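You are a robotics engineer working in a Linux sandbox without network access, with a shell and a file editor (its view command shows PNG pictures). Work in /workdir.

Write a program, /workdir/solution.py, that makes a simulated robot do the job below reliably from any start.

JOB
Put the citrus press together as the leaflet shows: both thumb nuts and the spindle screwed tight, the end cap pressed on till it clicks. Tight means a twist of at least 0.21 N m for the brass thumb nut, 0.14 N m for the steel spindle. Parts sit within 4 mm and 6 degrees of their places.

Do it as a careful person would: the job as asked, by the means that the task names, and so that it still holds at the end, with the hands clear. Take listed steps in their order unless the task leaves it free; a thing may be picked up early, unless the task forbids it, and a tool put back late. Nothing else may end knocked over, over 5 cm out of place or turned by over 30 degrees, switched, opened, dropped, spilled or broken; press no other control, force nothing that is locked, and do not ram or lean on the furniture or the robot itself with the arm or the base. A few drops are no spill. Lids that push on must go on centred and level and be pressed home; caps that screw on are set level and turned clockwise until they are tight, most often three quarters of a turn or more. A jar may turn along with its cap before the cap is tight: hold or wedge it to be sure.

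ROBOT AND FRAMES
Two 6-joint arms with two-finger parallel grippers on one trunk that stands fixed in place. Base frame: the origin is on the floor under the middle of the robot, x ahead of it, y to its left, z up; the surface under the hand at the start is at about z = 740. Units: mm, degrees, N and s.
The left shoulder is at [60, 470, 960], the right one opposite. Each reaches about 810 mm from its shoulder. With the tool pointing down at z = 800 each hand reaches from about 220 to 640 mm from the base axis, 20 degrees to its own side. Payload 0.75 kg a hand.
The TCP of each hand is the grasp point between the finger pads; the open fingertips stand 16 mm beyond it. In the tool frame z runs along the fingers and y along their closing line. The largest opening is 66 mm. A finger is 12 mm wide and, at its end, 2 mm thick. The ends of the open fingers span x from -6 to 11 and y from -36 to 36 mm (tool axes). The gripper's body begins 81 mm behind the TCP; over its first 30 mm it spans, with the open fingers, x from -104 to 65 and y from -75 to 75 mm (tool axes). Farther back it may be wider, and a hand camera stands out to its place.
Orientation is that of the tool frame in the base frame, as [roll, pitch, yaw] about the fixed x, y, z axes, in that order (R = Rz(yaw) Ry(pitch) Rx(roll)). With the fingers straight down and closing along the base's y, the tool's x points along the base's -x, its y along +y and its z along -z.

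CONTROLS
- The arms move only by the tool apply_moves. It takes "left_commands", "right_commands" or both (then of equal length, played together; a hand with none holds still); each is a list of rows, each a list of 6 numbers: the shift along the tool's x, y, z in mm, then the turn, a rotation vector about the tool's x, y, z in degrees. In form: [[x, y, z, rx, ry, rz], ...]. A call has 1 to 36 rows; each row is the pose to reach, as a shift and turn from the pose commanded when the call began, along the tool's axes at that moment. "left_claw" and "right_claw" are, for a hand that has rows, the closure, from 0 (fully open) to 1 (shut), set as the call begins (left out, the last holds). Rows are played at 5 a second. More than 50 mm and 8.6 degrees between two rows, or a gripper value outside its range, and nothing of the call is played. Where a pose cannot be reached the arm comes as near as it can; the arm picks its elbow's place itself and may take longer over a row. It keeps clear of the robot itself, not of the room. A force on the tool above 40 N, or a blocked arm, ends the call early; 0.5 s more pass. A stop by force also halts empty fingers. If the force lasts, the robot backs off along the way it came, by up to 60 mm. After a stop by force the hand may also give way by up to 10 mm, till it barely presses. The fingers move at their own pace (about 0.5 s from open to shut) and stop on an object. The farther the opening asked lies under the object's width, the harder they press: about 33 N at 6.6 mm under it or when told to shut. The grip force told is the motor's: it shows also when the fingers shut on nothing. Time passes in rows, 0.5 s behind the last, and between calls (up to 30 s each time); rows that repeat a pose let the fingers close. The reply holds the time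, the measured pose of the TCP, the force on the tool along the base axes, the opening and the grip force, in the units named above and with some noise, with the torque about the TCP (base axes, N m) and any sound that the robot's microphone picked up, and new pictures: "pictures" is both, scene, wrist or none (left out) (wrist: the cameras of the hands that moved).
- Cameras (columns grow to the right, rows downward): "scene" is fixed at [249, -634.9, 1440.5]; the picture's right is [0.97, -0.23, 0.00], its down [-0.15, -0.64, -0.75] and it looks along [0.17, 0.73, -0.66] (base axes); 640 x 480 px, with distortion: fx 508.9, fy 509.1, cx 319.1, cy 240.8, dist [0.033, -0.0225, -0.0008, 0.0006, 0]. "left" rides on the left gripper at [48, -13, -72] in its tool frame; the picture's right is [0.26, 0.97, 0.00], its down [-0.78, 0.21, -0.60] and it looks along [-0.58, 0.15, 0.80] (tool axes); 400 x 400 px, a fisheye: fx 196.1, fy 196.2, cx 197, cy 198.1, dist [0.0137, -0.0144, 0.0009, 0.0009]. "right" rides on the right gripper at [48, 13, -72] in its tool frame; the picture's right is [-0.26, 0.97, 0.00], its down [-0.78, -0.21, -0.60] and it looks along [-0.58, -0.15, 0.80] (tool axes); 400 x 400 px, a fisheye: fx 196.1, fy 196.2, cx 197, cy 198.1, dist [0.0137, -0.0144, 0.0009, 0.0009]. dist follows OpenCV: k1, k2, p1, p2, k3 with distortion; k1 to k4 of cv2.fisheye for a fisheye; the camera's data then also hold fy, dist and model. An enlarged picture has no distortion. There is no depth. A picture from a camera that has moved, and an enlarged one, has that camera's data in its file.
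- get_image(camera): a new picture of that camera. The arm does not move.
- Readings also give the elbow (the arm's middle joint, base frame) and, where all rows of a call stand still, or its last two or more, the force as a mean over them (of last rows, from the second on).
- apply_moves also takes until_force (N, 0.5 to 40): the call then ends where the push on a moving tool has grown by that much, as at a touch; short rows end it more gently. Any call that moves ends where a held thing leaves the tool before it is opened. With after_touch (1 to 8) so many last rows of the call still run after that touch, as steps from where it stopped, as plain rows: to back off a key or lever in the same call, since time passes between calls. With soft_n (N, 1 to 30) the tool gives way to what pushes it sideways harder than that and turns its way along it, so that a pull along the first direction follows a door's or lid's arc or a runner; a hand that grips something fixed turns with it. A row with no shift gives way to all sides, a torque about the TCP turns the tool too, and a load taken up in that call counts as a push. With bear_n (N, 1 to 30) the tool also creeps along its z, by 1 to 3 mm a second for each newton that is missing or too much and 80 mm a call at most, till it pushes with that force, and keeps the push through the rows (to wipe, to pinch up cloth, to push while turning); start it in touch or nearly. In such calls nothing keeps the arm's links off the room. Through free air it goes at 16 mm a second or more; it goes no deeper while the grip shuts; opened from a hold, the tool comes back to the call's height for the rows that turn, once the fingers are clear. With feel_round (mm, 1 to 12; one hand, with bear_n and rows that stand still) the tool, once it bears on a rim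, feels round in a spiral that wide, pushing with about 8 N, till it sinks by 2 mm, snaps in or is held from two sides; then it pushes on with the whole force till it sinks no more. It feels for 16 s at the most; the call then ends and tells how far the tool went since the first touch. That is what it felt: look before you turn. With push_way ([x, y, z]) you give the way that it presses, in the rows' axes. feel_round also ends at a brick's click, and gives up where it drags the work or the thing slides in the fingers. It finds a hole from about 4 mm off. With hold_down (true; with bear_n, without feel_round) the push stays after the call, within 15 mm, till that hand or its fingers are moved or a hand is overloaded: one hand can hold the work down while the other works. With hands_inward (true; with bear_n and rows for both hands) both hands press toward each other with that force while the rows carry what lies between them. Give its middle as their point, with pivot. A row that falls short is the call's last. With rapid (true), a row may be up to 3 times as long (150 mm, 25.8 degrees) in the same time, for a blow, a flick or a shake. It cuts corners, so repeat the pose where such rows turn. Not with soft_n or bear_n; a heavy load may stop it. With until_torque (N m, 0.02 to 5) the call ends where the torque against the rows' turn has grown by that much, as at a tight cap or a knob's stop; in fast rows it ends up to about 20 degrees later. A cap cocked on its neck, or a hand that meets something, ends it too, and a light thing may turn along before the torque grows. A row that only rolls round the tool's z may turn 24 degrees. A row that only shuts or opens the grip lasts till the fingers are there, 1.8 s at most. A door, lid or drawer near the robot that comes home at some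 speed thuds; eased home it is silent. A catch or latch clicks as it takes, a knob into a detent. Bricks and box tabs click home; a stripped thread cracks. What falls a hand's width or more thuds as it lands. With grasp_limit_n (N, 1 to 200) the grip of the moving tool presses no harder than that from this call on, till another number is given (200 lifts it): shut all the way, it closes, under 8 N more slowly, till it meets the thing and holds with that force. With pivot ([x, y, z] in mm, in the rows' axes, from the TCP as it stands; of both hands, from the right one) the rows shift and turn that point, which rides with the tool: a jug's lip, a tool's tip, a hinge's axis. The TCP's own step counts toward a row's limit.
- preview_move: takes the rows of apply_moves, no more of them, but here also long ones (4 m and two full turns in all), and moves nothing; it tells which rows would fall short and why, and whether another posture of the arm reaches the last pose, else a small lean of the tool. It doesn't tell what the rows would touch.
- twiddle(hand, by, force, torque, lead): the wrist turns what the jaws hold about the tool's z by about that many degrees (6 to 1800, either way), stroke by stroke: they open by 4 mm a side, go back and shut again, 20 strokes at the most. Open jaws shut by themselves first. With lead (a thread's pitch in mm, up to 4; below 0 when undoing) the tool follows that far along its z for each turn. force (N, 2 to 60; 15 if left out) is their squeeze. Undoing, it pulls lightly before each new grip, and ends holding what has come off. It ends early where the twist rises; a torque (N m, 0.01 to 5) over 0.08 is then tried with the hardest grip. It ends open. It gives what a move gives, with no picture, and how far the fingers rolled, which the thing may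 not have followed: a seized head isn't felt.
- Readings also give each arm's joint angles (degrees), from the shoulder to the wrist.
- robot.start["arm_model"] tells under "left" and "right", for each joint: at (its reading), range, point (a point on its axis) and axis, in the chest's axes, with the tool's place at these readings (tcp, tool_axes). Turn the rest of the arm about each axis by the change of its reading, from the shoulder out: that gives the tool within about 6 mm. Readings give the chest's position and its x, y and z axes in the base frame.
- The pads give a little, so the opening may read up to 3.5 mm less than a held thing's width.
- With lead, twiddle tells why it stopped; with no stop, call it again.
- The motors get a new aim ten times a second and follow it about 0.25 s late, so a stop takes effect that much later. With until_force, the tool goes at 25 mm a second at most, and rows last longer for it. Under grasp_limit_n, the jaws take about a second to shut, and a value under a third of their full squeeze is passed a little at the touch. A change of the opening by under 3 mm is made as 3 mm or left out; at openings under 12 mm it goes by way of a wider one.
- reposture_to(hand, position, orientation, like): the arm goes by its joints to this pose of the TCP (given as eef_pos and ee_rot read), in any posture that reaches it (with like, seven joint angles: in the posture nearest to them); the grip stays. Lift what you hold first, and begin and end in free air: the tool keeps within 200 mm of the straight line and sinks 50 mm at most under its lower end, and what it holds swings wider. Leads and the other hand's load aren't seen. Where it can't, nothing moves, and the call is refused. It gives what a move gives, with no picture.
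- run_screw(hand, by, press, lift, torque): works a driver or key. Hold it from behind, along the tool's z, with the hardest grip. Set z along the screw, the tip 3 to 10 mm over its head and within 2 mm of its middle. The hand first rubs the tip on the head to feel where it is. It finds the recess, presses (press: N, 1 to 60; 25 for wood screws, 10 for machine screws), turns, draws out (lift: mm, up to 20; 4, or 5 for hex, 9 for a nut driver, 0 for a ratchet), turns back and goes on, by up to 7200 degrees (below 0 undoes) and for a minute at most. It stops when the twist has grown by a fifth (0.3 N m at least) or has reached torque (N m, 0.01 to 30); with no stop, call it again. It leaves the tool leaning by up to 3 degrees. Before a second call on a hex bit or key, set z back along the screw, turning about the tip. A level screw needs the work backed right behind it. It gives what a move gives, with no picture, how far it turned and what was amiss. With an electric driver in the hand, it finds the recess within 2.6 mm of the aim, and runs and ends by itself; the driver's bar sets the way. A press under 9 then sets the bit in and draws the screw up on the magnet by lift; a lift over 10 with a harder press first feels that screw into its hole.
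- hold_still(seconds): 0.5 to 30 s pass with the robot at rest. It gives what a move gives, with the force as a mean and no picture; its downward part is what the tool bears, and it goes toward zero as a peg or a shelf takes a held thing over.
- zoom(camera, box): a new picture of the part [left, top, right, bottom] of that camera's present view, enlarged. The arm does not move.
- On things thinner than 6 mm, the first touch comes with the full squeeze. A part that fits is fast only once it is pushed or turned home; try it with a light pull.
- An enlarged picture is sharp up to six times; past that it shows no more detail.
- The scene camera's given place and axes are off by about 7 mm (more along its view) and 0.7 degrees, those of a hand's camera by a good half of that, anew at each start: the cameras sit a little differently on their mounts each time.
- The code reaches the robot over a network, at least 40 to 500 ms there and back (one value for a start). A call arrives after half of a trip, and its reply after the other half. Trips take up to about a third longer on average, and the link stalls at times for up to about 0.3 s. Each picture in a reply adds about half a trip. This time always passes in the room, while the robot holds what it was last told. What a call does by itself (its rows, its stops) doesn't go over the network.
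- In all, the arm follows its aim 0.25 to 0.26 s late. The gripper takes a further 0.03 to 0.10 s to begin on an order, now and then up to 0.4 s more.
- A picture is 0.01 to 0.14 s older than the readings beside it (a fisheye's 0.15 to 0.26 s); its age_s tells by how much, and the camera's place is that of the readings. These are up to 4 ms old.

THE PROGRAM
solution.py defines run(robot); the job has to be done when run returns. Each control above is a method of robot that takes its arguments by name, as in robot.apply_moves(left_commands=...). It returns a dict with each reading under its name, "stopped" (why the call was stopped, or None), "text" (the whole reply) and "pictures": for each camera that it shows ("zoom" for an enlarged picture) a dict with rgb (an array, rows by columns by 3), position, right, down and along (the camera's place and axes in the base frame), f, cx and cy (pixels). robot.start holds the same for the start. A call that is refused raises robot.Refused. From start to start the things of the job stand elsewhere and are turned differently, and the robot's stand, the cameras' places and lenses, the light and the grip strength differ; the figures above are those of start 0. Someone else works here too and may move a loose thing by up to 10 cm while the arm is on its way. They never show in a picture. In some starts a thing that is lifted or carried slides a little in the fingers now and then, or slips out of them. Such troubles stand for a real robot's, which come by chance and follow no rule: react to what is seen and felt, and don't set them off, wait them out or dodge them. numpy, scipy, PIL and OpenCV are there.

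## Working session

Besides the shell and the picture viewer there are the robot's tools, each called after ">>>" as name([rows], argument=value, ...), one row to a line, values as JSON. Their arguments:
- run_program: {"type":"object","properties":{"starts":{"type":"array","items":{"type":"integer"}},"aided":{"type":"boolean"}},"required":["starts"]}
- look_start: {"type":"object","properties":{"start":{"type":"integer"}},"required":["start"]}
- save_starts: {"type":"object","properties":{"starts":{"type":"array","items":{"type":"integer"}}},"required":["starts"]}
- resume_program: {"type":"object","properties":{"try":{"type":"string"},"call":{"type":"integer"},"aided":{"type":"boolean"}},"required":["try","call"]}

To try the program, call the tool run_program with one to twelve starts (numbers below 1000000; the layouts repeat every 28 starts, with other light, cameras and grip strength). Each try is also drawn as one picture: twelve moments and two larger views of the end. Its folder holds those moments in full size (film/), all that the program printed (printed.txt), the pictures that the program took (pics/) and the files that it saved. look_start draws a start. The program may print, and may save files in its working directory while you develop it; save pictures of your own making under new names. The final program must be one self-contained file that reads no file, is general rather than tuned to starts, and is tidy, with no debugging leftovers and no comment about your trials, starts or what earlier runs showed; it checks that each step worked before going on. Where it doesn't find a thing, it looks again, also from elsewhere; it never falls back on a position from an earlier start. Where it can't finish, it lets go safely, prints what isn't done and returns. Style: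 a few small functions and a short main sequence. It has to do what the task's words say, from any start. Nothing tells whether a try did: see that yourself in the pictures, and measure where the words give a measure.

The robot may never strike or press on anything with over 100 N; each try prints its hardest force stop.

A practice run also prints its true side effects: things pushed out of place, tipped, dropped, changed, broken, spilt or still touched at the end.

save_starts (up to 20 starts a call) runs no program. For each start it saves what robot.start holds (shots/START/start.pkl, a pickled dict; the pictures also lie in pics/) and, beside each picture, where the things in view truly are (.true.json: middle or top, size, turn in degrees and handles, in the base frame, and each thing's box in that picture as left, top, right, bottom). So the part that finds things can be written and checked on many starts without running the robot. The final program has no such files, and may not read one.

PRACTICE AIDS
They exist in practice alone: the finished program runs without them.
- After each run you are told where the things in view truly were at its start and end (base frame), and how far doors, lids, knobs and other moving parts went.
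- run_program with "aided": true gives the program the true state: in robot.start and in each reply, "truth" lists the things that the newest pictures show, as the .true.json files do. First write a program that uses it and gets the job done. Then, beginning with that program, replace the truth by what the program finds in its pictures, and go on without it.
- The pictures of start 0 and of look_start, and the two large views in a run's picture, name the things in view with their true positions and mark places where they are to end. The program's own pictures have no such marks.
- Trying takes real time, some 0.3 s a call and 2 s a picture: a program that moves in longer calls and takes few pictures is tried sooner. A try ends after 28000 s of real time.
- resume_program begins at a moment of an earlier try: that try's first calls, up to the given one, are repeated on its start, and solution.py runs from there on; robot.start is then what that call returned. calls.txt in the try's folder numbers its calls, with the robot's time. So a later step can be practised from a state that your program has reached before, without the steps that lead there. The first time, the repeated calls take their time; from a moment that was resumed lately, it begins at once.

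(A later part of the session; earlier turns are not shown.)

```bash
cd /workdir; cat src/k_survey.py src/l_grasps.py src/m_skills.py
```

```text
# ---------------------------------------------------------------- getting to know the table

# Where the left hand looks from; the right hand's places are their mirror images.
OUTLOOKS = [((380, 120, 1090), -20, 5), ((540, 110, 1070), -35, 25), ((570, 330, 1090), -10, 15), ((340, 330, 1120), 0, 0)]
BASE_LOOKS = [((330, 130, 1070), 80), ((380, 260, 1050), 170), ((450, 300, 1060), -70)]
TILE = 200


def tiles(arm, area):
    """Views of those squares of the area that lie well before the arm's camera."""
    counts = np.ceil(np.ptp(area, axis=0) / TILE).astype(int)
    half, views = np.ptp(area, axis=0) / counts / 2, []
    eye, ahead = Camera(arm).pose[:3, 3], Camera(arm).pose[:3, 2] + arm.pose[:3, 2]
    for middle in grid(*[np.linspace(a + h, b - h, n) for (a, b), h, n in zip(area.T, half, counts)], [TABLE]):
        if angle(middle - eye, ahead) < 40 and norm(middle - eye) < 580:
            views.append(arm.zoom(middle + grid(*[(-h - 15, h + 15) for h in half], (0, 50))))
    return [view for view in views if view]


def lock_on(arm):
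    """Finds the base with a camera whose own pose is still off by some degrees, and ties the two together."""
    world = arm.world
    for _, _, T in candidates([BASE], tiles(arm, WHOLE_TABLE), WHOLE_TABLE, [])[:3]:
        view = arm.zoom(carry(T, 1.1 * np.vstack(BASE.outlines)))
        expected = view and inv(view.camera.pose) @ T
        seen = view and fit(view, BASE, expected, about_point(spread(12, 4), inv(expected)) + spread(4, 2), [], 30)
        if seen and seen.found > 0.66 and seen.count > 250:
            if world.base is None:
                world.base = Thing(BASE)
                world.settle(world.base, T, 30, 10)
            half_turn = about("z", 180 * (world.base.pose[:3, 0] @ T[:3, 0] < 0))
            weight = transfer(half_turn) @ seen.weight @ transfer(half_turn)
            world.belief.measure(view.camera, world.base, seen.pose @ half_turn, weight)
            return True
    return False


def find_base(world):
    """Looks with both cameras where the base is."""
    for arm in world.arms:
        if not world.refine(arm.zoom(world.base.middle + 150 * BALL), world.base, 0.58, 30):
            world.settle(world.base, world.base.pose, 30, 20)
            lock_on(arm)


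def calibrate(arm):
    """Looks at the base from all round, which shows how far the arm's joints are off."""
    world, mirror = arm.world, np.array([1, arm.side, 1])
    locked, unused = lock_on(arm), []
    for place, spin in BASE_LOOKS:
        travel(arm, facing(arm, place * mirror, world.base.middle if world.base else MIDDLE, [spin * arm.side]))
        locked = locked or lock_on(arm)
        if locked:
            view = arm.zoom(world.base.middle + 130 * BALL)
            unused += [] if world.refine(view, world.base, 0.64, 20) else [view]
    if not locked or sum(not world.refine(view, world.base, 0.6, 20) for view in unused) > 1:
        raise Trouble("the base was not found")


def overview(arm):
    """Views of the arm's side of the table from above, from somewhat other places each time."""
    world, views = arm.world, []
    aside = about("z", 137 * world.rounds)[:3, 0] * 35 * bool(world.rounds)
    for place, yaw, tilt in OUTLOOKS:
        T = leaning((place + aside) * [1, arm.side, 1], yaw * arm.side, tilt)
        with contextlib.suppress(Trouble):
            travel(arm, postures(arm.side, T)[0])
        world.refine(arm.zoom(world.base.middle + 130 * BALL), world.base, 0.6, 4)
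        views += tiles(arm, WHOLE_TABLE)
    arm.wood = wood_tint([view.image for view in views])
    stand_by(arm)
    return views


def missing(world):
    kinds = [thing.kind for thing in world.things]
    return [kind for kind in LOOSE for _ in range(kind.count - kinds.count(kind))]


def search(world, views, area):
    """Adds to the known things those missing ones that the views show in the area."""
    for odd, enough in ((False, 1.25), (True, 1.05), (True, 0.95)):
        for merit, kind, T in candidates(dict.fromkeys(missing(world)), views, area, world.things, odd):
            if merit > enough and kind in missing(world) and not clashes(kind, T, world.things):
                thing = Thing(kind)
                world.settle(thing, T)
                for view in best_views(views, thing.middle, 3):
                    world.refine(view, thing)


def survey(world):
    for arm in world.arms:
        arm.follow(sweep(arm.side, [arm.joints, arm.joints - [0, 12, 0, 0, 0, 0]]))
    for arm in world.arms:
        stand_by(arm)
    views = []
    for arm in world.arms:
        calibrate(arm)
        views += overview(arm)
    search(world, views, WHOLE_TABLE)
    world.tabletop = Hull(np.vstack([carry(thing.pose, thing.kind.skin)[:, :2] for thing in world.things]))


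def look_round(world):
    """Checks that the loose things still are where they were, and searches for those that are not."""
    world.rounds += 1
    views = [view for arm in world.arms for view in overview(arm)]
    for thing in world.loose():
        world.settle(thing, thing.pose, 1, 1)
        if sum(bool(world.refine(view, thing, 0.5)) for view in best_views(views, thing.middle, 5)) < 2:
            world.lose(thing)
    search(world, views, WHOLE_TABLE)


# ---------------------------------------------------------------- choosing a grasp

# A way to hold a part: its width there, how far down the fingers may reach, the tilts of the tool, how
# far from the middle, by how much more the tool tilts on its way out of the press, and the tool's spins.
Grip = namedtuple("Grip", "width low tilts off swing spins", defaults=[0, 0, (0, 180)])
GRIPS = {DISH: [Grip(58, 6.5, (0, 25, 35, 45)), Grip(58, 6.5, (45,), swing=30)],
         BEAKER: [Grip(56, 46, (0, 25, 35, 50)), Grip(56, 46, (50,), swing=28)],
         SLEEVE: [Grip(22, 60, (0, 35, 55, 62))], CONE: [Grip(58, 21, (0, 25, 35, 45, 60))],
         BRACKET: [Grip(58, 1.5, (0, 10, 25, 35))],
         SIEVE: [Grip(54, 8.5, (0, 25, 35, 45))], REAMER: [Grip(36, 7.5, (0, 25, 35, 45))],
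         SPRING: [Grip(19.6, 36, (0, 35, 55))], PLATE: [Grip(56, 1.5, (0, 25, 35))],
         BRIDGE: [Grip(30, 2.5, (0, 25, 40))],
         NUT: [Grip(29.4, 6, (0, 25, 38))],
         SPINDLE: [Grip(26, 29, (0, 25, 40, 55, 70, 90, 125, 140)), Grip(15.5, 25.5, (90,), 12, spins=(90, -90))],
         WHEEL: [Grip(54.8, 2, (0, 25, 35))], CAP: [Grip(20, 2.5, (0, 25, 35, 50))],
         BASE: [Grip(9, 46, (66, 72), -22), Grip(9, 60, (66,), -22)]}
HOVER = 90

Visit = namedtuple("Visit", "cost frame above")
Move = namedtuple("Move", "cost thing arm hold pick place")


class Hold:
    """The tool's pose on a part."""

    def __init__(self, grip, tilt, spin):
        T = leaning((-grip.off, 0, 0), 0, tilt, spin) @ inv(PAD if tilt else shift(z=PAD[2, 3]))
        tips = np.vstack([finger(sign, grip.width).corners[:4] for sign in (1, -1)])
        self.pose = shift(z=grip.low - carry(T, tips)[:, 2].min()) @ T
        self.width, self.opening, self.tilt = grip.width, np.clip(grip.width + 16, 36, OPEN), tilt
        self.swing, self.cost = grip.swing, min(tilt, 60) / 30 + grip.off / 50 + grip.swing / 60


HOLDS = {kind: [Hold(grip, tilt, spin) for grip in grips for tilt in grip.tilts for spin in grip.spins if tilt or not spin]
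         for kind, grips in GRIPS.items()}


def turns_of(kind, T):
    """The frames that leave a part at T as it is."""
    start = 0 if kind.symmetry or abs(T[2, 2]) > 0.998 else heading(T[2])
    return [T @ about("z", start + turn) for turn in range(0, 360, kind.symmetry or 15)]


def best_visit(room, frames, hold, rise):
    """Of the part's frames, the one on which the hand can best come straight down by rise."""
    side, options, best = room.arm.side, [], None
    for frame in frames:
        T = frame @ hold.pose
        for q in postures(side, T) if T[2, 2] < -0.3 else ():
            top = shift(z=rise) @ T @ about("y", hold.swing * np.sign(T[2, 0]) * (rise > HOVER))
            path = ease(q) > 0 and straight(side, q, top, 25)
            worst = min(map(ease, [q] + path)) if path else 0
            if worst > 4:
                options.append((2 * ramp(worst, 30, 0) ** 2 + norm(q[3:]) / 300 + 3 * abs(T[2, 1]), frame, [q] + path))
    for cost, frame, path in sorted(options, key=first):
        if best and cost > best.cost:
            break
        crowding = 0
        for q in path:
            gaps = room.gaps(q, hold.opening)
            crowding = max(crowding, (ramp(gaps, 12, 0) ** 2).sum() + 100 * (gaps.min() < 0))
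            if crowding > 100:
                break
        if crowding < 100 and (best is None or cost + crowding / 2 < best.cost):
            best = Visit(cost + crowding / 2, frame, path[-1])
    return best


def visits(world, thing, T, gone=()):
    """For a thing supposed at T: a function that gives an arm's best visit with a hold, or None."""
    room, frames = functools.cache(lambda arm: Room(arm, {**dict.fromkeys(gone), thing: T})), turns_of(thing.kind, T)
    in_press = clearance(T[:2, 3], BASE, world.base.pose) < 0
    rise = max(TABLE + TIP + 25 - T[2, 3], 35) if in_press else HOVER
    return functools.cache(lambda arm, hold: best_visit(room(arm), frames, hold, rise))


def best_move(world, thing, picks, places):
    moves = [Move(hold.cost + pick.cost + place.cost, thing, arm, hold, pick, place)
             for arm in world.arms for hold in HOLDS[thing.kind]
             if (place := places(arm, hold)) and (pick := picks(arm, hold))]
    return min(moves, key=lambda move: move.cost, default=None)


def spots(world, thing, kept_free=()):
    """Free poses for a thing on the table, outside the outlines to be kept free; the handiest first."""
    kind, axes = thing.kind, [np.arange(a, b, CELL) for a, b in WHOLE_TABLE.T]
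    cells, places = grid(*axes), grid(np.arange(240, 690, 15.0), np.arange(-450, 460, 15.0))
    room = np.min([clearance(cells, other.kind, other.pose) - 15 * (other.kind is BASE)
                   for other in world.things if other is not thing] + [hull.beyond(cells).max(1) for hull in kept_free], 0)
    room = np.where(world.tabletop.beyond(cells).max(1) < 8, room, 0).reshape(len(axes[0]), -1)
    reaches = [norm(places - shoulder(side)[:2], axis=1) for side in (1, np.sign(thing.middle[1] + 1e-6))]
    awkward, rest, options = sum(ramp(far, 480, 780) ** 2 + ramp(far, 330, 200) for far in reaches), kind.rests[kind is SPINDLE], []
    for yaw in np.arange(0, kind.symmetry or 1, 15) if rest[2, 2] > 0.99 else np.arange(0, 360, 45):
        under = (places[:, None] + carry(about("z", yaw) @ rest, kind.skin[::5])[:, :2] - WHOLE_TABLE[0]) / CELL
        free = room[tuple(np.clip(under.round().astype(int), 0, np.subtract(room.shape, 1)).T)].min(0)
        merit = np.where(free > 12, ramp(free, 0, 60) - awkward, -np.inf)
        while np.isfinite(merit.max()):
            options.append((merit.max(), shift(*places[merit.argmax()], TABLE) @ about("z", yaw) @ rest))
            merit[norm(places - places[merit.argmax()], axis=1) < 40] = -np.inf
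    return [T for _, T in sorted(options, key=first, reverse=True)]


def move_aside(world, thing, free):
    """A move that takes a thing to one of the first of these spots, if there is one."""
    here = visits(world, thing, thing.pose)
    moves = (best_move(world, thing, here, visits(world, thing, spot)) for spot in itertools.islice(free, 15))
    return next(filter(None, moves), None) if best_move(world, thing, here, here) else None


def next_move(world, things, goal):
    """The move that takes one of the things to goal; else one to a spot from where it can get there;
    else one that makes room. Tells whether it is the first of these."""
    ends = [(thing, visits(world, thing, thing.pose), visits(world, thing, goal)) for thing in things]
    if direct := [move for end in ends if (move := best_move(world, *end))]:
        return min(direct, key=first), True
    relays = []
    for thing, here, there in ends:
        for spot in spots(world, thing)[:40] if best_move(world, thing, here, here) else ():
            between = visits(world, thing, spot)
            second = len(relays) < 3 and best_move(world, thing, between, there)
            if move := second and best_move(world, thing, here, between):
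                relays.append((move.cost + second.cost, move))
    if relays:
        return min(relays, key=first)[1], False
    thing, here, _ = ends[0]
    crowded = goal if best_move(world, thing, here, here) else thing.pose
    near = sorted(set(world.loose()) - {thing}, key=lambda other: norm(other.middle - crowded[:3, 3]))
    for k, other in enumerate(near[:5], 1):
        freed = visits(world, thing, crowded, near[:k])
        free = (T for T in spots(world, other) if norm((T - crowded)[:2, 3]) > 60 + norm(other.middle - crowded[:3, 3]))
        if move := best_move(world, thing, freed, freed) and move_aside(world, other, free):
            return move, False
    raise Trouble(f"the {thing.kind.name} cannot be got to its place")


# ---------------------------------------------------------------- taking and putting down

def raised(T, by):
    return shift(z=by) @ T


def steer(arm, T, within=1.0, step=20):
    """Brings the tool to T, with a few corrections if need be."""
    for _ in range(5):
        miss = twist(arm.pose, T)
        if norm(miss[:3]) < within and norm(miss[3:]) < within:
            return
        arm.go(T, step=step)


def confirm(arm, thing):
    for tries in (2, 16):
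        if arm.world.examine(arm, thing.middle, thing.kind.bounds.radius + 8 + tries, tries).get(thing):
            return
        arm.world.mistrust(thing)
    raise Trouble(f"the {thing.kind.name} is not where it was")


def shut(arm, thing, hold):
    arm.hold = hold
    arm.play([arm.command] * 4, **{arm.name + "_claw": 1})
    if not -5 < arm.gap - hold.width < 2:
        raise Trouble(f"the fingers shut to {arm.gap} mm on the {thing.kind.name}")


def grasp(arm, thing, hold, aim):
    """Shuts the fingers on a thing, which centres it between them. Aim is the tool's intended pose on it."""
    off = twist(thing.pose @ aim, arm.pose) * [1, 0, 1, 0, 1, 0]
    shut(arm, thing, hold)
    arm.held, thing.parent, thing.local = thing, arm, inv(moved(aim, off))
    arm.world.belief.define(thing, about_point(spread((1, 0.3, 1), (1, 4, 1)), aim @ PAD))


def approach(arm, thing, hold, visit):
    """Brings the open fingers down round a thing. Gives the tool's intended pose on it."""
    aim = inv(thing.pose) @ visit.frame @ hold.pose
    travel(arm, visit.above)
    arm.open(hold.opening)
    confirm(arm, thing)
    clear = carry(thing.pose, thing.kind.skin)[:, 2].max() + 26 - (thing.pose @ aim)[2, 3]
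    clear = min(clear, arm.pose[2, 3] - (thing.pose @ aim)[2, 3])
    arm.way_out = raised(thing.pose @ aim, arm.pose[2, 3] - (thing.pose @ aim)[2, 3])
    arm.go(raised(thing.pose @ aim, clear))
    confirm(arm, thing)
    steer(arm, raised(thing.pose @ aim, clear), 2)
    steer(arm, thing.pose @ aim, 1.2, step=8)
    return aim


def lift_out(arm, first_rise=15):
    """Takes the hand straight up a little, then back the way that it came down."""
    arm.go(raised(arm.pose, first_rise), step=6)
    if arm.way_out is not None and arm.way_out[2, 3] > arm.pose[2, 3] + 5:
        arm.go(arm.way_out)


def pick(move):
    arm, thing = move.arm, move.thing
    grasp(arm, thing, move.hold, approach(arm, thing, move.hold, move.pick))
    lift_out(arm)
    confirm(arm, thing)


def tool_for(arm, goal):
    """The tool pose that puts the held thing at goal, turned about its axis as it is now."""
    turn, symmetry = heading((inv(goal) @ arm.held.pose)[:2, 0]), arm.held.kind.symmetry
    return goal @ about("z", round(turn / symmetry) * symmetry if symmetry else turn) @ inv(arm.held.local)


def offset(thing, goal):
    """How far the thing's underside is from goal: sideways at the worst end, in height, and its tilt."""
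    T, reach = inv(goal) @ thing.pose, COLUMN * bool(thing.kind.symmetry)
    ends = carry(T, [(x * np.sign(T[0, 0]), 0, 0) for x in (-reach, reach)]) - [(-reach, 0, 0), (reach, 0, 0)]
    return norm(ends[:, :2], axis=1).max(), ends[:, 2].max(), angle(T[:3, 2], UP)


def watch(arm):
    """Looks with both cameras at the underside of the held thing, and at what lies round it."""
    world, thing = arm.world, arm.held
    ends, radius = ((-COLUMN, COLUMN), 32) if thing.kind.symmetry else ((0,), max(thing.kind.radius + 10, 30))
    for each in (arm.other, arm):
        found = [world.examine(each, carry(thing.pose, (x, 0, 5)), radius).get(thing) for x in ends]
        if False in found and True not in found:
            confirm(each, thing)


def align(arm, goal, within):
    for _ in range(4):
        sideways, height, tilt = offset(arm.held, goal)
        if sideways < within and abs(height) < 2.5 and tilt < 1.5:
            return
        arm.go(tool_for(arm, goal), step=12)


def let_go(arm):
    """Opens the fingers and takes them out."""
    arm.held = None
    arm.open(arm.hold.opening)
    lift_out(arm, 25)


def put_down(arm, visit):
    """Carries the held thing to a spot on the table."""
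    thing, spot = arm.held, visit.frame
    travel(arm, visit.above)
    confirm(arm, thing)
    arm.go(tool_for(arm, raised(spot, 12)))
    confirm(arm, thing)
    steer(arm, tool_for(arm, raised(spot, 6)), 2, step=8)
    arm.go(tool_for(arm, raised(spot, -3)), step=3, touching=True)
    arm.world.settle(thing, spot, 3, 3)
    let_go(arm)
    confirm(arm, thing)
    stand_by(arm)


def set_down(move):
    pick(move)
    put_down(move.arm, move.place)
```

```bash
cd /workdir; cat src/n_tow.py src/o_fitting.py src/p_screwing.py src/q_main.py
```

```text
# ---------------------------------------------------------------- bringing the base within reach
# The nuts and the spindle are turned with the left hand upright over them. Where the base stands
# too far off for that, the hand pulls it nearer by one column, and it trails behind.

STATION = np.array([380.0, 90.0])
STRIDE = 10


def within_reach(T, spare=0):
    far = norm(carry(T, grid((-COLUMN, 0, COLUMN), [0], [0]))[:, :2] - shoulder(1)[:2], axis=1)
    return (far + spare < [535, 510, 535]).all()


def trailed(T, x, way):
    """The base's pose after a short pull on the column at x."""
    turn = np.degrees(x * way @ T[:3, 1] / (COLUMN ** 2 + 76 ** 2))
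    return shift(*way) @ T @ shift(x) @ about("z", turn) @ shift(-x)


class Pull:
    """A straight pull on one column that brings the base within reach."""

    def __init__(self, world, x, way):
        self.world, self.x, self.way, self.trail = world, x, way, [world.base.pose]
        while not within_reach(self.trail[-1], 12) and len(self.trail) < 45:
            self.trail.append(trailed(self.trail[-1], x, STRIDE * way))
        self.outlines = [Hull(carry(T, BASE.outlines[0])[:, :2]) for T in self.trail]
        self.hand, self.hold, self.visit = [], None, None

    def nearest(self, thing, T):
        """How near the base comes to a thing at T, less what is allowed for its straying."""
        points = carry(T, thing.kind.skin[::3])[:, :2]
        gaps = [outline.beyond(points).max(1).min() for outline in self.outlines]
        return min(gap - min(10 + k, 22, gaps[0] - 3 + k / 2) for k, gap in enumerate(gaps))

    def cost(self):
        hit = [thing.kind for thing in self.world.things if thing.kind is not BASE and self.nearest(thing, thing.pose) < 0]
        overhang = self.world.tabletop.beyond(self.outlines[-1].corners).max()
        if RACK in hit or overhang > 25 or not within_reach(self.trail[-1]):
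            return np.inf
        return sum(3 if kind.symmetry else 1 for kind in hit) + len(self.trail) / 20 + norm(self.trail[-1][:2, 3] - STATION) / 120

    def find_grasp(self):
        """Chooses how the left hand takes the column, were the loose things out of the way."""
        arm, base = self.world.arms[0], self.world.base
        room = Room(arm, {thing: None for thing in self.world.things if thing.kind not in (BASE, RACK)})
        bare = Room(arm, {thing: None for thing in self.world.things if thing.kind is not RACK})
        frames = [base.pose @ shift(self.x) @ about("z", turn) for turn in range(0, 360, 15)]
        frames = [frame for frame in frames if angle(frame[:3, 0], -self.way) < 50]
        options = [(visit.cost + hold.cost, hold, visit) for hold in HOLDS[BASE]
                   if (visit := best_visit(room, frames, hold, TIP - 15))]
        for _, self.hold, self.visit in sorted(options, key=first):
            T = self.visit.frame @ self.hold.pose
            down = straight(1, self.visit.above, T)
            along = down and straight(1, down[-1], shift(*self.way * STRIDE * len(self.trail)) @ T)
            if along and all(bare.gaps(q, self.hold.opening).min() > 3 for q in along):
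                self.hand = down[-6:] + along
                return True
        return False

    def blocked_by(self, thing, T):
        room = Room(self.world.arms[0], {**dict.fromkeys(self.world.things), thing: T})
        return self.nearest(thing, T) < 0 or any(room.gaps(q, self.hold.opening).min(initial=9) < 3 for q in self.hand)


def set_aside(things, pull):
    """A move that takes one of these things out of the way of a pull, if there is one."""
    for thing in sorted(things, key=lambda thing: (not thing.kind.symmetry, -thing.middle[2])):
        free = (spot for spot in spots(pull.world, thing, pull.outlines[::3]) if not pull.blocked_by(thing, spot))
        if (move := move_aside(pull.world, thing, free)) or thing.kind.symmetry:
            return move
    return None


def choose_pull(world):
    """The best pull, and the move that has to come before it, if any."""
    home = heading(shoulder(1) - world.base.middle)
    pulls = [Pull(world, x, about("z", home + turn)[:3, 0]) for x in (-COLUMN, COLUMN) for turn in range(-40, 61, 10)]
    for cost, pull in sorted(((pull.cost(), pull) for pull in pulls), key=first):
        if cost < np.inf and pull.find_grasp():
            blockers = [thing for thing in world.loose() if pull.blocked_by(thing, thing.pose)]
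            move = set_aside(blockers, pull)
            if move or not blockers:
                return pull, move
    raise Trouble("the base cannot be pulled within reach")


def tow(pull):
    """Pulls the base some way, and looks where it has got to."""
    world = pull.world
    arm, base, T = world.arms[0], world.base, world.base.pose
    approach(arm, base, pull.hold, pull.visit)
    shut(arm, base, pull.hold)
    start, lead, out = arm.pose, 5 * pull.way, arm.way_out
    try:
        for far in np.linspace(0, STRIDE * min(len(pull.trail), 11), 6)[1:]:
            before, aim = arm.pose, shift(*pull.way * far) @ start
            arm.go(shift(*lead) @ aim, step=6, touching=True)
            lead = np.clip(lead + 0.7 * (aim - arm.pose)[:3, 3], -30, 30)
            T = trailed(T, pull.x, (arm.pose - before)[:3, 3] * [0.88, 0.88, 0])
            arm.way_out = shift(*(arm.pose - start)[:2, 3]) @ out
        arm.go(arm.pose, touching=True)
    finally:
        world.settle(base, T, 6, 8)
    let_go(arm)
    stand_by(arm)
    find_base(world)


def bring_base_near(world):
    for _ in range(16):
        if within_reach(world.base.pose):
            return
        pull, move = choose_pull(world)
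        if move:
            set_down(move)
        else:
            tow(pull)
    raise Trouble("the base did not come within reach")


# ---------------------------------------------------------------- fitting the parts

# A part's place in the press: how far toward a column, the height of its underside, the heights at
# which it may catch on its way down, and how far it slides by itself where the hand cannot follow.
Place = namedtuple("Place", "kind x seat gates slide", defaults=[0])
DOWN_A_COLUMN = (TIP, 206.5)


def frame_at(world, place, height):
    return world.base.pose @ shift(place.x, 0, height)


def fetch(world, place, height):
    """Gets the part into a hand, above its place. Gives that arm."""
    for _ in range(6):
        things = [thing for thing in world.loose() if thing.kind is place.kind]
        if not things:
            raise Trouble(f"the {place.kind.name} was not found")
        move, final = next_move(world, things, frame_at(world, place, height))
        if final:
            pick(move)
            travel(move.arm, move.place.above)
            watch(move.arm)
            return move.arm
        set_down(move)
    raise Trouble(f"the {place.kind.name} did not get to its place")


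def wiggle(arm, goal, radius):
    """Rubs the held thing round in a spiral, out and in again."""
    turns = np.arange(1, 25)
    radii = radius * np.minimum(np.minimum(turns / 12, 1), (24 - turns) / 3)
    arm.go(*[tool_for(arm, goal @ shift(r * np.cos(a), r * np.sin(a)) @ about("z", r * np.sin(0.37 * a)))
             for r, a in zip(radii, turns * np.pi / 4)], step=8, touching=True)


def pass_gate(arm, place, gate):
    """Lowers the held thing past a height where it may catch."""
    thing, at = arm.held, functools.partial(frame_at, arm.world, place)
    threaded, deep = gate != place.gates[0], max(gate - 7, place.seat - 2)
    arm.go(tool_for(arm, at(gate + 7)), step=12, touching=threaded)
    for attempt in range(4):
        watch(arm)
        align(arm, at(gate + 4), 1)
        arm.go(tool_for(arm, at(deep)), step=3, touching=True)
        if offset(thing, at(gate))[1] > -2.5:
            wiggle(arm, at(deep), 2 + attempt / 2)
        watch(arm)
        sideways, height, _ = offset(thing, at(gate))
        if sideways < 4 and height < -2.5:
            return
        arm.go(tool_for(arm, at(gate + 7)), step=3, touching=True)
    raise Trouble(f"the {thing.kind.name} does not go in")


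def inspect(world, thing, place):
    """Checks with both cameras that a part sits in its place."""
    for tries in (2, 16):
        world.mistrust(thing)
        found = [world.examine(arm, thing.middle, thing.kind.bounds.radius + 12, tries).get(thing) for arm in world.arms]
        sideways, height, tilt = offset(thing, frame_at(world, place, place.seat))
        if any(found) and sideways < 3.5 and abs(height) < 3 and tilt < 5:
            return
    world.belief.attach(thing, world.table, spread(1, 1))
    raise Trouble(f"the {thing.kind.name} does not sit in its place")


def release(arm, place):
    """Leaves the held part in the press, and checks how it sits."""
    world, thing = arm.world, arm.held
    world.belief.attach(thing, world.base, spread(1, 1.5))
    thing.local = raised(thing.local, -place.slide)
    let_go(arm)
    stand_by(arm)
    inspect(world, thing, place)


def put_in(world, place):
    lowest = place.seat + place.slide
    arm = fetch(world, place, lowest)
    for gate in place.gates:
        pass_gate(arm, place, gate)
    if offset(arm.held, frame_at(world, place, lowest))[1] > 12:
        arm.go(tool_for(arm, frame_at(world, place, lowest + 6)), step=12, touching=True, until_force=20)
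    arm.go(tool_for(arm, frame_at(world, place, lowest - 3 * (not place.slide))), step=3, touching=True)
    watch(arm)
    release(arm, place)


# ---------------------------------------------------------------- screwing and pressing

ROLL = 155  # how far the hand rolls to either side in a stroke
FREE_TWIST = 0.04  # what the wrist's own friction adds to the twist that is read
UPRIGHT = {NUT: Hold(Grip(29.4, 6.5, ()), 0, 0), SPINDLE: Hold(Grip(26, 33, ()), 0, 0), CAP: Hold(Grip(0, 17, ()), 0, 0)}


def fitted(world, place):
    things = [thing for thing in world.things if thing.kind is place.kind and thing.parent is world.base]
    return min(things, key=lambda thing: abs(thing.local[0, 3] - place.x))


def height_of(world, thing):
    """Looks how high a part stands in the press now, and whether the press has crept."""
    world.belief.loosen(world.base, spread((0.7, 0.7, 0), (0, 0, 0.4)))
    world.belief.loosen(thing, spread((0.2, 0.2, 1), 0.7))
    found = [world.examine(arm, thing.middle, thing.kind.bounds.radius + 15, 4).get(thing) for arm in world.arms]
    if not any(found):
        confirm(world.arms[1], thing)
    return thing.local[2, 3]


def upright_over(arm, place, height):
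    """The tool's pose on a part that stands straight at that height, rolled as the tool is now."""
    T = frame_at(arm.world, place, height) @ arm.hold.pose
    return T @ about("z", twist(T, arm.pose)[5])


def come_over(world, thing, place):
    """Brings the left hand, upright and open, just above a part in the press."""
    arm, hold = world.arms[0], UPRIGHT[place.kind]
    visit = visits(world, thing, frame_at(world, place, thing.local[2, 3] + 5))(arm, hold)
    if visit is None:
        raise Trouble(f"the hand cannot get over the {thing.kind.name}")
    travel(arm, visit.above)
    arm.hold = hold
    arm.open(hold.opening)
    steer(arm, upright_over(arm, place, height_of(world, thing) + 14), 1.5)
    return arm


def roll(arm, by, gap, wait=4, **options):
    """Sets the fingers, waits so many rows, and rolls the hand. Gives the twist that is left on it."""
    turns = np.r_[np.zeros(wait), np.linspace(0, by, int(abs(by) / 22) + 2)[1:], by, by]
    rows = {arm.name + "_commands": [[0, 0, 0, 0, 0, float(turn)] for turn in turns], arm.name + "_claw": 1 - gap / OPEN}
    reply = arm.act("apply_moves", arm.command + [0, 0, 0, 0, 0, by], **rows, **options)
    if reply["stopped"]:
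        raise Trouble(reply["stopped"])
    return reply[arm.name + "_ft_torque"][2] - FREE_TWIST


def nip_up(arm, torque):
    """Turns on in small steps with the whole grip. Gives the twist that was reached."""
    twists = [roll(arm, 2, 0, 6, grasp_limit_n=200)]
    while len(twists) < 25 and max(twists) < 1.45 * torque:
        twists.append(roll(arm, 2 if twists[-1] > 0.5 * torque else 4, 0, 0))
    return max(twists)


def tighten(world, place, pitch, torque):
    """Screws a part down stroke by stroke with a light grip, then tight."""
    thing = fitted(world, place)
    arm, snug = come_over(world, thing, place), False
    for _ in range(30):
        roll(arm, -ROLL - arm.command[5], arm.hold.opening)
        height = height_of(world, thing)
        steer(arm, upright_over(arm, place, height), 1.2, step=8)
        if snug and height < place.seat + 1.5 and nip_up(arm, torque) > torque + 0.02:
            let_go(arm)
            stand_by(arm)
            return inspect(world, thing, place)
        snug = roll(arm, ROLL - arm.command[5], 0, grasp_limit_n=15) > 0.05 or height < place.seat + 0.5
        thing.local = raised(thing.local, -min(pitch * ROLL / 180, max(height - place.seat, 0)))
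    raise Trouble(f"the {thing.kind.name} does not get tight")


# ---------------------------------------------------------------- the job

STEPS = [(put_in, Place(DISH, 0, 15, (20,))),
         (put_in, Place(BEAKER, 0, 18, (29,))),
         (put_in, Place(SLEEVE, -COLUMN, 20, DOWN_A_COLUMN)),
         (put_in, Place(SLEEVE, COLUMN, 20, DOWN_A_COLUMN)),
         (put_in, Place(BRACKET, 0, 105, DOWN_A_COLUMN, 50)),
         (put_in, Place(CONE, 0, 93.5, (108,))),
         (put_in, Place(SIEVE, 0, 115.5, (122.5,))),
         (put_in, Place(REAMER, 0, 125.5, (131.5,))),
         (put_in, Place(SPRING, -COLUMN, 113, DOWN_A_COLUMN)),
         (put_in, Place(SPRING, COLUMN, 113, DOWN_A_COLUMN)),
         (put_in, Place(PLATE, 0, 168, DOWN_A_COLUMN)),
         (put_in, Place(BRIDGE, 0, 206.5, (TIP,)))]


TRIES = 7


def get_clear(arm):
    """After trouble: takes the hand out of where it is, and puts down what it still holds."""
    world, thing = arm.world, arm.held
    if thing and arm.gap < arm.hold.width / 2:
        world.lose(thing)
        thing = arm.held = None
    if not thing and arm.hold:
        arm.open(arm.hold.opening)
    if arm.way_out is None or norm(twist(arm.pose, arm.way_out)) > 10:
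        with contextlib.suppress(Trouble):
            lift_out(arm)
    if thing:
        options = (visits(world, thing, spot)(arm, arm.hold) for spot in spots(world, thing)[:60])
        if (visit := next(filter(None, options), None)) is None:
            raise Trouble(f"there is no place to put the {thing.kind.name} down")
        put_down(arm, visit)
    stand_by(arm)


def persist(world, task, *arguments):
    """Does a task; after trouble it clears the hands, looks round and tries again."""
    for attempt in range(TRIES):
        try:
            if attempt:
                for arm in world.arms:
                    get_clear(arm)
                find_base(world)
                look_round(world)
            return task(world, *arguments)
        except Trouble as trouble:
            print("Trouble:", trouble)
    raise Trouble("too many tries")


def run(robot):
    world, left = World(robot), list(STEPS)
    try:
        survey(world)
        persist(world, bring_base_near)
        while left:
            persist(world, *left[0])
            del left[0]
        print("The press is put together.")
    except Trouble as trouble:
        print(f"Given up ({trouble}). Not done:", ", ".join(place.kind.name for _, place in left))
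```

```bash
cd /workdir; cat dev/dbg.py dev/trace.py dev/r5.py dev/show.py dev/ed.py dev/s3.py dev/s5.py
```

```text
import pickle,time,os,sys,base64,zlib,traceback
np.set_printoptions(precision=2,suppress=True,linewidth=200)
DBG={'t':0,'n':0,'truth':[],'log':[],'pics':True,'t0':time.time()}
def say(*a):
    with open('dbg.txt','a') as f: print('%6.1f #%d'%(DBG['t'],DBG['n']),*a,file=f)
_call=World.call
def call(self,control,**k):
    before=[(a.command.copy(),a.reading.copy()) for a in self.arms]
    r=_call(self,control,**k);DBG['n']+=1;DBG['t']=r['time_s'];DBG['r']=r
    DBG['log'].append((control,k,before,{x:y for x,y in r.items() if x not in('pictures','truth')},DBG['n']))
    if r['stopped']: say(control,'STOPPED',r['stopped'])
    if r.get('sound') or 'ound' in r['text']: say('SOUND',[l for l in r['text'].split('\n') if 'ound' in l])
    return r
World.call=call
_zoom=Arm.zoom
def zoom(self,points):
    v=_zoom(self,points)
    if v: DBG['n']+=1;v.n=DBG['n'];DBG['view']=v
    return v
Arm.zoom=zoom
_fit=fit
def fit(*a):
    s=_fit(*a);DBG['seen']=s;return s
_refine=World.refine
def refine(self,view,thing,*a,**k):
    ok=_refine(self,view,thing,*a,**k);s=DBG['seen']
    note=s and '%s%s %.2f n%d s%.1f'%('' if ok else 'X ',thing.kind.name.split()[-1],s.found,s.count,s.surprise)
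    if s and 'notes' in DBG: DBG['notes'].append(note)
    elif thing.kind is BASE:
        say('  cal',view.camera.arm.name[0],view.n,note)
        if DBG['pics']: cv2.imwrite('v%04d.jpg'%view.n,label(overlay(view,[thing]),'#%d'%view.n)[...,::-1])
    return ok
World.refine=refine
_examine=World.examine
def examine(self,arm,centre,radius,tries=2):
    DBG['notes']=[];DBG['view']=None;r=_examine(self,arm,centre,radius,tries);v=DBG['view']
    say('  look',arm.name[0],'r%d'%radius,'; '.join(DBG.pop('notes')))
    if v and DBG['pics']:
        im=overlay(v,list(r),others=self.things,robot=DBG.get('robot',False));label(im,'#%d %s'%(v.n,arm.name[0]));cv2.imwrite('v%04d.jpg'%v.n,im[...,::-1],[1,92])
    return r
World.examine=examine
import types
def checkpoint(world,name,extra=None):
    m=types.ModuleType(__name__);m.__dict__.update(globals());old=sys.modules.get(__name__);sys.modules[__name__]=m
    r=world.robot;world.robot=Kept(r.start)
    pickle.dump((world,DBG['n'],extra),open('ck_%s.pkl'%name,'wb'));world.robot=r;say('CHECKPOINT',name)
class Kept:
    def __init__(s,start): s.start=start
class Unp(pickle.Unpickler):
    def find_class(s,m,n): return globals()[n] if m in('<run_path>','__main__') else super().find_class(m,n)
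class Resumed:
    def __init__(s,robot,start): s.robot=robot;s.start=start
    def __getattr__(s,k): return getattr(s.robot,k)
def restore(robot,path):
    world,n,extra=Unp(open(path,'rb')).load()
    if robot: world.robot=Resumed(robot,world.robot.start)
    DBG['n']=n;return world
Kind.__reduce__=lambda s:(kind_named,(s.name,))
def kind_named(n): return [k for k in LOOSE+[BASE] if k.name==n][0]
View.__getstate__=lambda s:{k:v for k,v in s.__dict__.items() if k not in('ridges','outlook')}
def show_things(world):
    say(' '.join('%s(%.0f,%.0f,%.0f%s)'%(t.kind.name.split()[-1][:5],*t.middle[:2],t.pose[2,3]-TABLE,',T%.0f'%angle(t.pose[:3,2],UP) if t.pose[2,2]<.999 else '') for t in world.things),'MISSING',[k.name for k in missing(world)])
def finish():
    pickle.dump(DBG['log'],open('log.pkl','wb'));say('real %.0f s cpu %.0f s'%(time.time()-DBG['t0'],time.process_time()))
_follow=Arm.follow
def follow(self,path,touching=False,**k):
    _follow(self,path,touching,**k)
    if len(path)>14 and DBG.get('moves',True): say('    follow',self.name[0],len(path),'to',path[-1].round(),'dq',(self.joints-path[-1]).round(1))
Arm.follow=follow
_go=Arm.go
def go(self,*poses,**k):
    A=self.pose;_go(self,*poses,**k)
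    if DBG.get('moves',True):
        F=np.array(DBG['r'][self.name+'_ft_force'])
        say('    go',self.name[0],'by',(poses[-1][:3,3]-A[:3,3]).round(1),'err',(self.pose[:3,3]-poses[-1][:3,3]).round(1),'%.2f'%norm(twist(self.pose,poses[-1])[3:]),'F',F.round(),'T' if k.get('touching') else '')
Arm.go=go
def wrap(name,before=None,after=None):
    f=globals()[name]
    def g(*a,**k):
        if before: before(*a,**k)
        r=f(*a,**k)
        if after: after(r,*a,**k)
        return r
    globals()[name]=g
def rep(thing,goal,m): say(m,thing.kind.name,'offset',np.array(offset(thing,goal)),(inv(goal)@thing.pose)[:3,3])
wrap('pick',lambda m:say('PICK',m.thing.kind.name,m.arm.name,m.thing.middle[:2].round(),'->',m.place.frame[:3,3].round(),'tilt',m.hold.tilt,'cost %.1f'%m.cost),lambda r,m:say('  held gap',m.arm.gap,'in hand',twist(inv(m.hold.pose),m.thing.local@inv(about('z',heading((m.thing.local@m.hold.pose)[:2,0]))))[:3] if 0 else twist(m.hold.pose,about('z',heading(m.hold.pose[:2,1])-heading(inv(m.thing.local)[:2,1]))@inv(m.thing.local))))
wrap('tow',lambda p:say('TOW',p.x,round(heading(p.way)),len(p.trail),p.hold.tilt,'from',p.world.base.pose[:2,3],round(heading(p.world.base.pose[:2,0])),'expect',p.trail[min(len(p.trail)-1,10)][:2,3],round(heading(p.trail[min(len(p.trail)-1,10)][:2,0]))),lambda r,p:say('TOWED',p.world.base.pose[:2,3],round(heading(p.world.base.pose[:2,0]))))
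wrap('wiggle',lambda a,g,r:rep(a.held,g,' WIGGLE'),lambda _,a,g,r:rep(a.held,g,' wiggled'))
wrap('pass_gate',None,lambda _,a,p,g:rep(a.held,frame_at(a.world,p,g),' gate %g'%g))
wrap('inspect',None,lambda _,w,t,p:rep(t,frame_at(w,p,p.seat),'DONE'))
wrap('look_round',None,lambda _,w:show_things(w))
wrap('survey',None,lambda _,w:(show_things(w),checkpoint(w,'survey')))
DBG['step']=0
def _after(r,w,task,*a):
    DBG['step']+=1;checkpoint(w,(a[0].kind.name.split()[-1]+('' if not a[0].x else '+' if a[0].x>0 else '-')) if a else 'towed')
wrap('persist',None,_after)
_print=print
def print(*a,**k):
    if 'file' in k: return _print(*a,**k)
    say('PRINT',*a,[f.name for f in traceback.extract_tb(sys.exc_info()[2])if f.name not in('g','persist')][-5:] if sys.exc_info()[0] else '')
_run=run
def guarded(f,*a):
    try: f(*a)
    except Exception: say(traceback.format_exc()[-1500:])
    finish()
def run(robot): guarded(_run,robot)
_persist=persist
def once(world,task,*a):
    task(world,*a);_after(0,world,task,*a)
if 'roll' in globals():
    wrap('roll',None,lambda r,a,by,gap,*x,**k:gap or say('  ROLL %.0f twist %.2f lag %.1f'%(by,r,a.command[5]-a.reading[5]),a.gap,DBG['r']['left_grasp_force'],DBG['r']['left_ft_force']))
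    wrap('height_of',None,lambda r,w,t:say('  AT',t.local[:3,3],'tilt %.1f'%angle(t.local[:3,2],UP),'base',w.base.pose[:2,3]))
TRIES=2
def probe(world,place,hs):
    arm=fetch(world,place,place.seat);at=functools.partial(frame_at,world,place)
    g=place.gates[0];arm.go(tool_for(arm,at(g+7)),step=12);watch(arm);align(arm,at(g+4),.8)
    for h in hs:
        arm.go(tool_for(arm,at(h)),step=3,touching=True);watch(arm);rep(arm.held,at(0),'PROBE %g'%h)
        if offset(arm.held,at(h))[1]>2 and offset(arm.held,at(g))[1]>-1.5: wiggle(arm,at(h),2);watch(arm);rep(arm.held,at(0),'PROBE %g'%h)
        if offset(arm.held,at(h))[1]>2: break
    thing=arm.held
    world.belief.attach(thing,world.base,spread(1,1.5));let_go(arm);stand_by(arm)
    world.belief.loosen(thing,spread(1,6));height_of(world,thing);return thing
def run(robot):
    def main():
        world=restore(robot,'/workdir/runs/023_start1/ck_spring-.pkl')
        for step in STEPS[11:12]: persist(world,*step)
        sp=probe(world,Place(SPINDLE,0,214,(221,)),(217,214,211,208,205))
        tighten(world,Place(SPINDLE,0,193.7,()),1.5,.14);checkpoint(world,'spindle_tight')
        probe(world,Place(WHEEL,0,237,(260.7,)),(256,250,244,238,234))
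        place=Place(CAP,0,252,(260.7,))
        cap=probe(world,place,(257,254,251,248))
        arm=come_over(world,cap,place);arm.open(0);steer(arm,upright_over(arm,place,height_of(world,cap)+3),1,6)
        for n in (12,20,30):
            r=arm.act('apply_moves',left_commands=[[0]*6]*12,bear_n=n);say('BEAR',n,r['text'].replace('\n','|')[:900],[k for k in r]);height_of(world,cap)
        lift_out(arm);stand_by(arm);height_of(world,cap)
    guarded(main)
def overlay(view,things,scale=1,robot=False,others=None,col=(0,255,0),im=None):
    if im is None: im=cv2.resize(np.uint8(np.clip(view.image,0,255)),None,fx=scale,fy=scale,interpolation=cv2.INTER_CUBIC)
    C=inv(view.camera.pose)
    for t in things:
        E=view.edges_of(t.kind,C@t.pose,[o for o in (others or things) if o is not t],3)
        for a in view.project(carry(C@t.pose,E[:,:3])): im[int((a[1]+.5)*scale),int((a[0]+.5)*scale)]=col
    if robot:
        for T,h in view.robot_pieces():
            on=abs(h.beyond(h.corners))<.01
            for i,j in itertools.combinations(range(len(h.corners)),2):
                if (on[i]&on[j]).sum()>=2:
                    P=carry(C@T,segment(h.corners[i],h.corners[j],1.)[:,:3]);u=view.project(P[P[:,2]>5])
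                    for a in u[view.shows(u)]: im[int((a[1]+.5)*scale),int((a[0]+.5)*scale)]=(0,255,255)
    return im
def sheet(ims,cols,out,cell=None):
    if cell: ims=[cv2.resize(i,None,fx=cell/max(i.shape[:2]),fy=cell/max(i.shape[:2]),interpolation=cv2.INTER_AREA) if max(i.shape[:2])!=cell else i for i in ims]
    h=max(i.shape[0] for i in ims);w=max(i.shape[1] for i in ims);R=(len(ims)+cols-1)//cols
    S=np.zeros((h*R,w*cols,3),np.uint8)
    for k,i in enumerate(ims): S[k//cols*h:k//cols*h+i.shape[0],k%cols*w:k%cols*w+i.shape[1]]=i
    cv2.imwrite(out,S[...,::-1])
def label(im,text,y=16):
    cv2.putText(im,text,(4,y),0,.5,(0,0,0),3);cv2.putText(im,text,(4,y),0,.5,(255,255,255),1);return im
def sub(p,a,b,n=1):
    p='/workdir/src/'+p;s=open(p).read();assert a in s,(p,a);open(p,'w').write(s.replace(a,b) if n==0 else s.replace(a,b,n))
def cut(p,a,b,new):
    p='/workdir/src/'+p;s=open(p).read();i=s.index(a);j=s.index(b,i) if b else len(s);open(p,'w').write(s[:i]+new+s[j:])
# offline: plans the tow and all moves on the surveyed layouts
exec(open('/workdir/dev/s1.py').read().split("if __name__")[0])
def surveyed(s):
    f=f'/tmp/w{s}.pkl'
    if not os.path.exists(f):
        w,views=load(s);search(w,views,WHOLE_TABLE);pickle.dump((w,0,0),open(f,'wb'))
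    w=Unp(open(f,'rb')).load()[0];w.tabletop=Hull(np.vstack([carry(t.pose,t.kind.skin)[:,:2] for t in w.things]));return w
def set_down(move):
    print('   aside',move.thing.kind.name,move.arm.name[0],move.thing.middle[:2].round(),move.place.frame[:2,3],'%.1f'%move.cost,move.hold.tilt);move.arm.world.settle(move.thing,move.place.frame)
def tow(p):
    T=p.trail[min(len(p.trail)-1,10)];print('   tow',p.x,round(heading(p.way)),len(p.trail),p.hold.tilt,'->',T[:2,3].round(),round(heading(T[:2,0])));p.world.settle(p.world.base,T)
STEPS = [(DISH, 0, 15), (BEAKER, 0, 18), (SLEEVE, -COLUMN, 20), (SLEEVE, COLUMN, 20), (BRACKET, 0, 105), (CONE, 0, 93.5), (SIEVE, 0, 115.5), (REAMER, 0, 125.5), (SPRING, -COLUMN, 113),(SPRING, COLUMN, 113), (PLATE, 0, 168), (BRIDGE, 0, 206.5), (NUT, -COLUMN, 220.5),(NUT, COLUMN, 220.5),(SPINDLE,0,215), (WHEEL, 0, 236),(CAP,0,248)]
def plan_all(w):
    t0=time.time();out=[]
    try:
        bring_base_near(w);print('   %.0f s'%(time.time()-t0))
        for k,x,z in STEPS:
            goal=w.base.pose@shift(x,0,z)
            for _ in range(6):
                m,final=next_move(w,[t for t in w.loose() if t.kind is k],goal,0 if k is NUT else 180)
                out.append('%s%s:%s%d(%.1f)'%('' if final else '>',m.thing.kind.name.split()[-1][:4],m.arm.name[0],m.hold.tilt,m.cost))
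                if final: break
                w.settle(m.thing,m.place.frame)
            else: raise Trouble('loop '+k.name)
            w.settle(m.thing,goal@shift(z=-22*(k is SPINDLE)));w.belief.attach(m.thing,w.base,spread(1,1))
    except Trouble as e: print('TROUBLE',e)
    print(' '.join(out),'%.0f s'%(time.time()-t0),flush=True)
if __name__=='__main__':
  for s in map(int,sys.argv[1:]):
    w=surveyed(s);print('==',s,w.base.middle.round());plan_all(w)
exec(open('/workdir/dev/s3.py').read().split("if __name__=='__main__':\n  for s in map(int,sys.argv[1:]):\n    w=surveyed")[0])
w=surveyed(10);w.things=[w.base]
def table(far,az):
  for rel in range(0,180,22):
    P=shoulder(1)+about('z',az)[:3,0]*far;w.things=[w.base];w.settle(w.base,shift(P[0],P[1],TABLE)@about('z',az+rel));out=[]
    for k,x,z in STEPS:
        goal=w.base.pose@shift(x,0,z);t=Thing(k);v=visits(t,goal,max(260-z,50),0 if k is NUT else 180)
        o=[(h.cost+p.cost,h.tilt) for h in HOLDS[k] if (p:=v(w.arms[0],h))]
        out.append('%s:%s'%(k.name.split()[-1][:3],'%d(%.1f)'%min(o)[::-1] if o else '--'))
        w.settle(t,goal@shift(z=-22*(k is SPINDLE)))
    print(far,az,rel,' '.join(out),flush=True)
table(float(sys.argv[1]),float(sys.argv[2]))
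```

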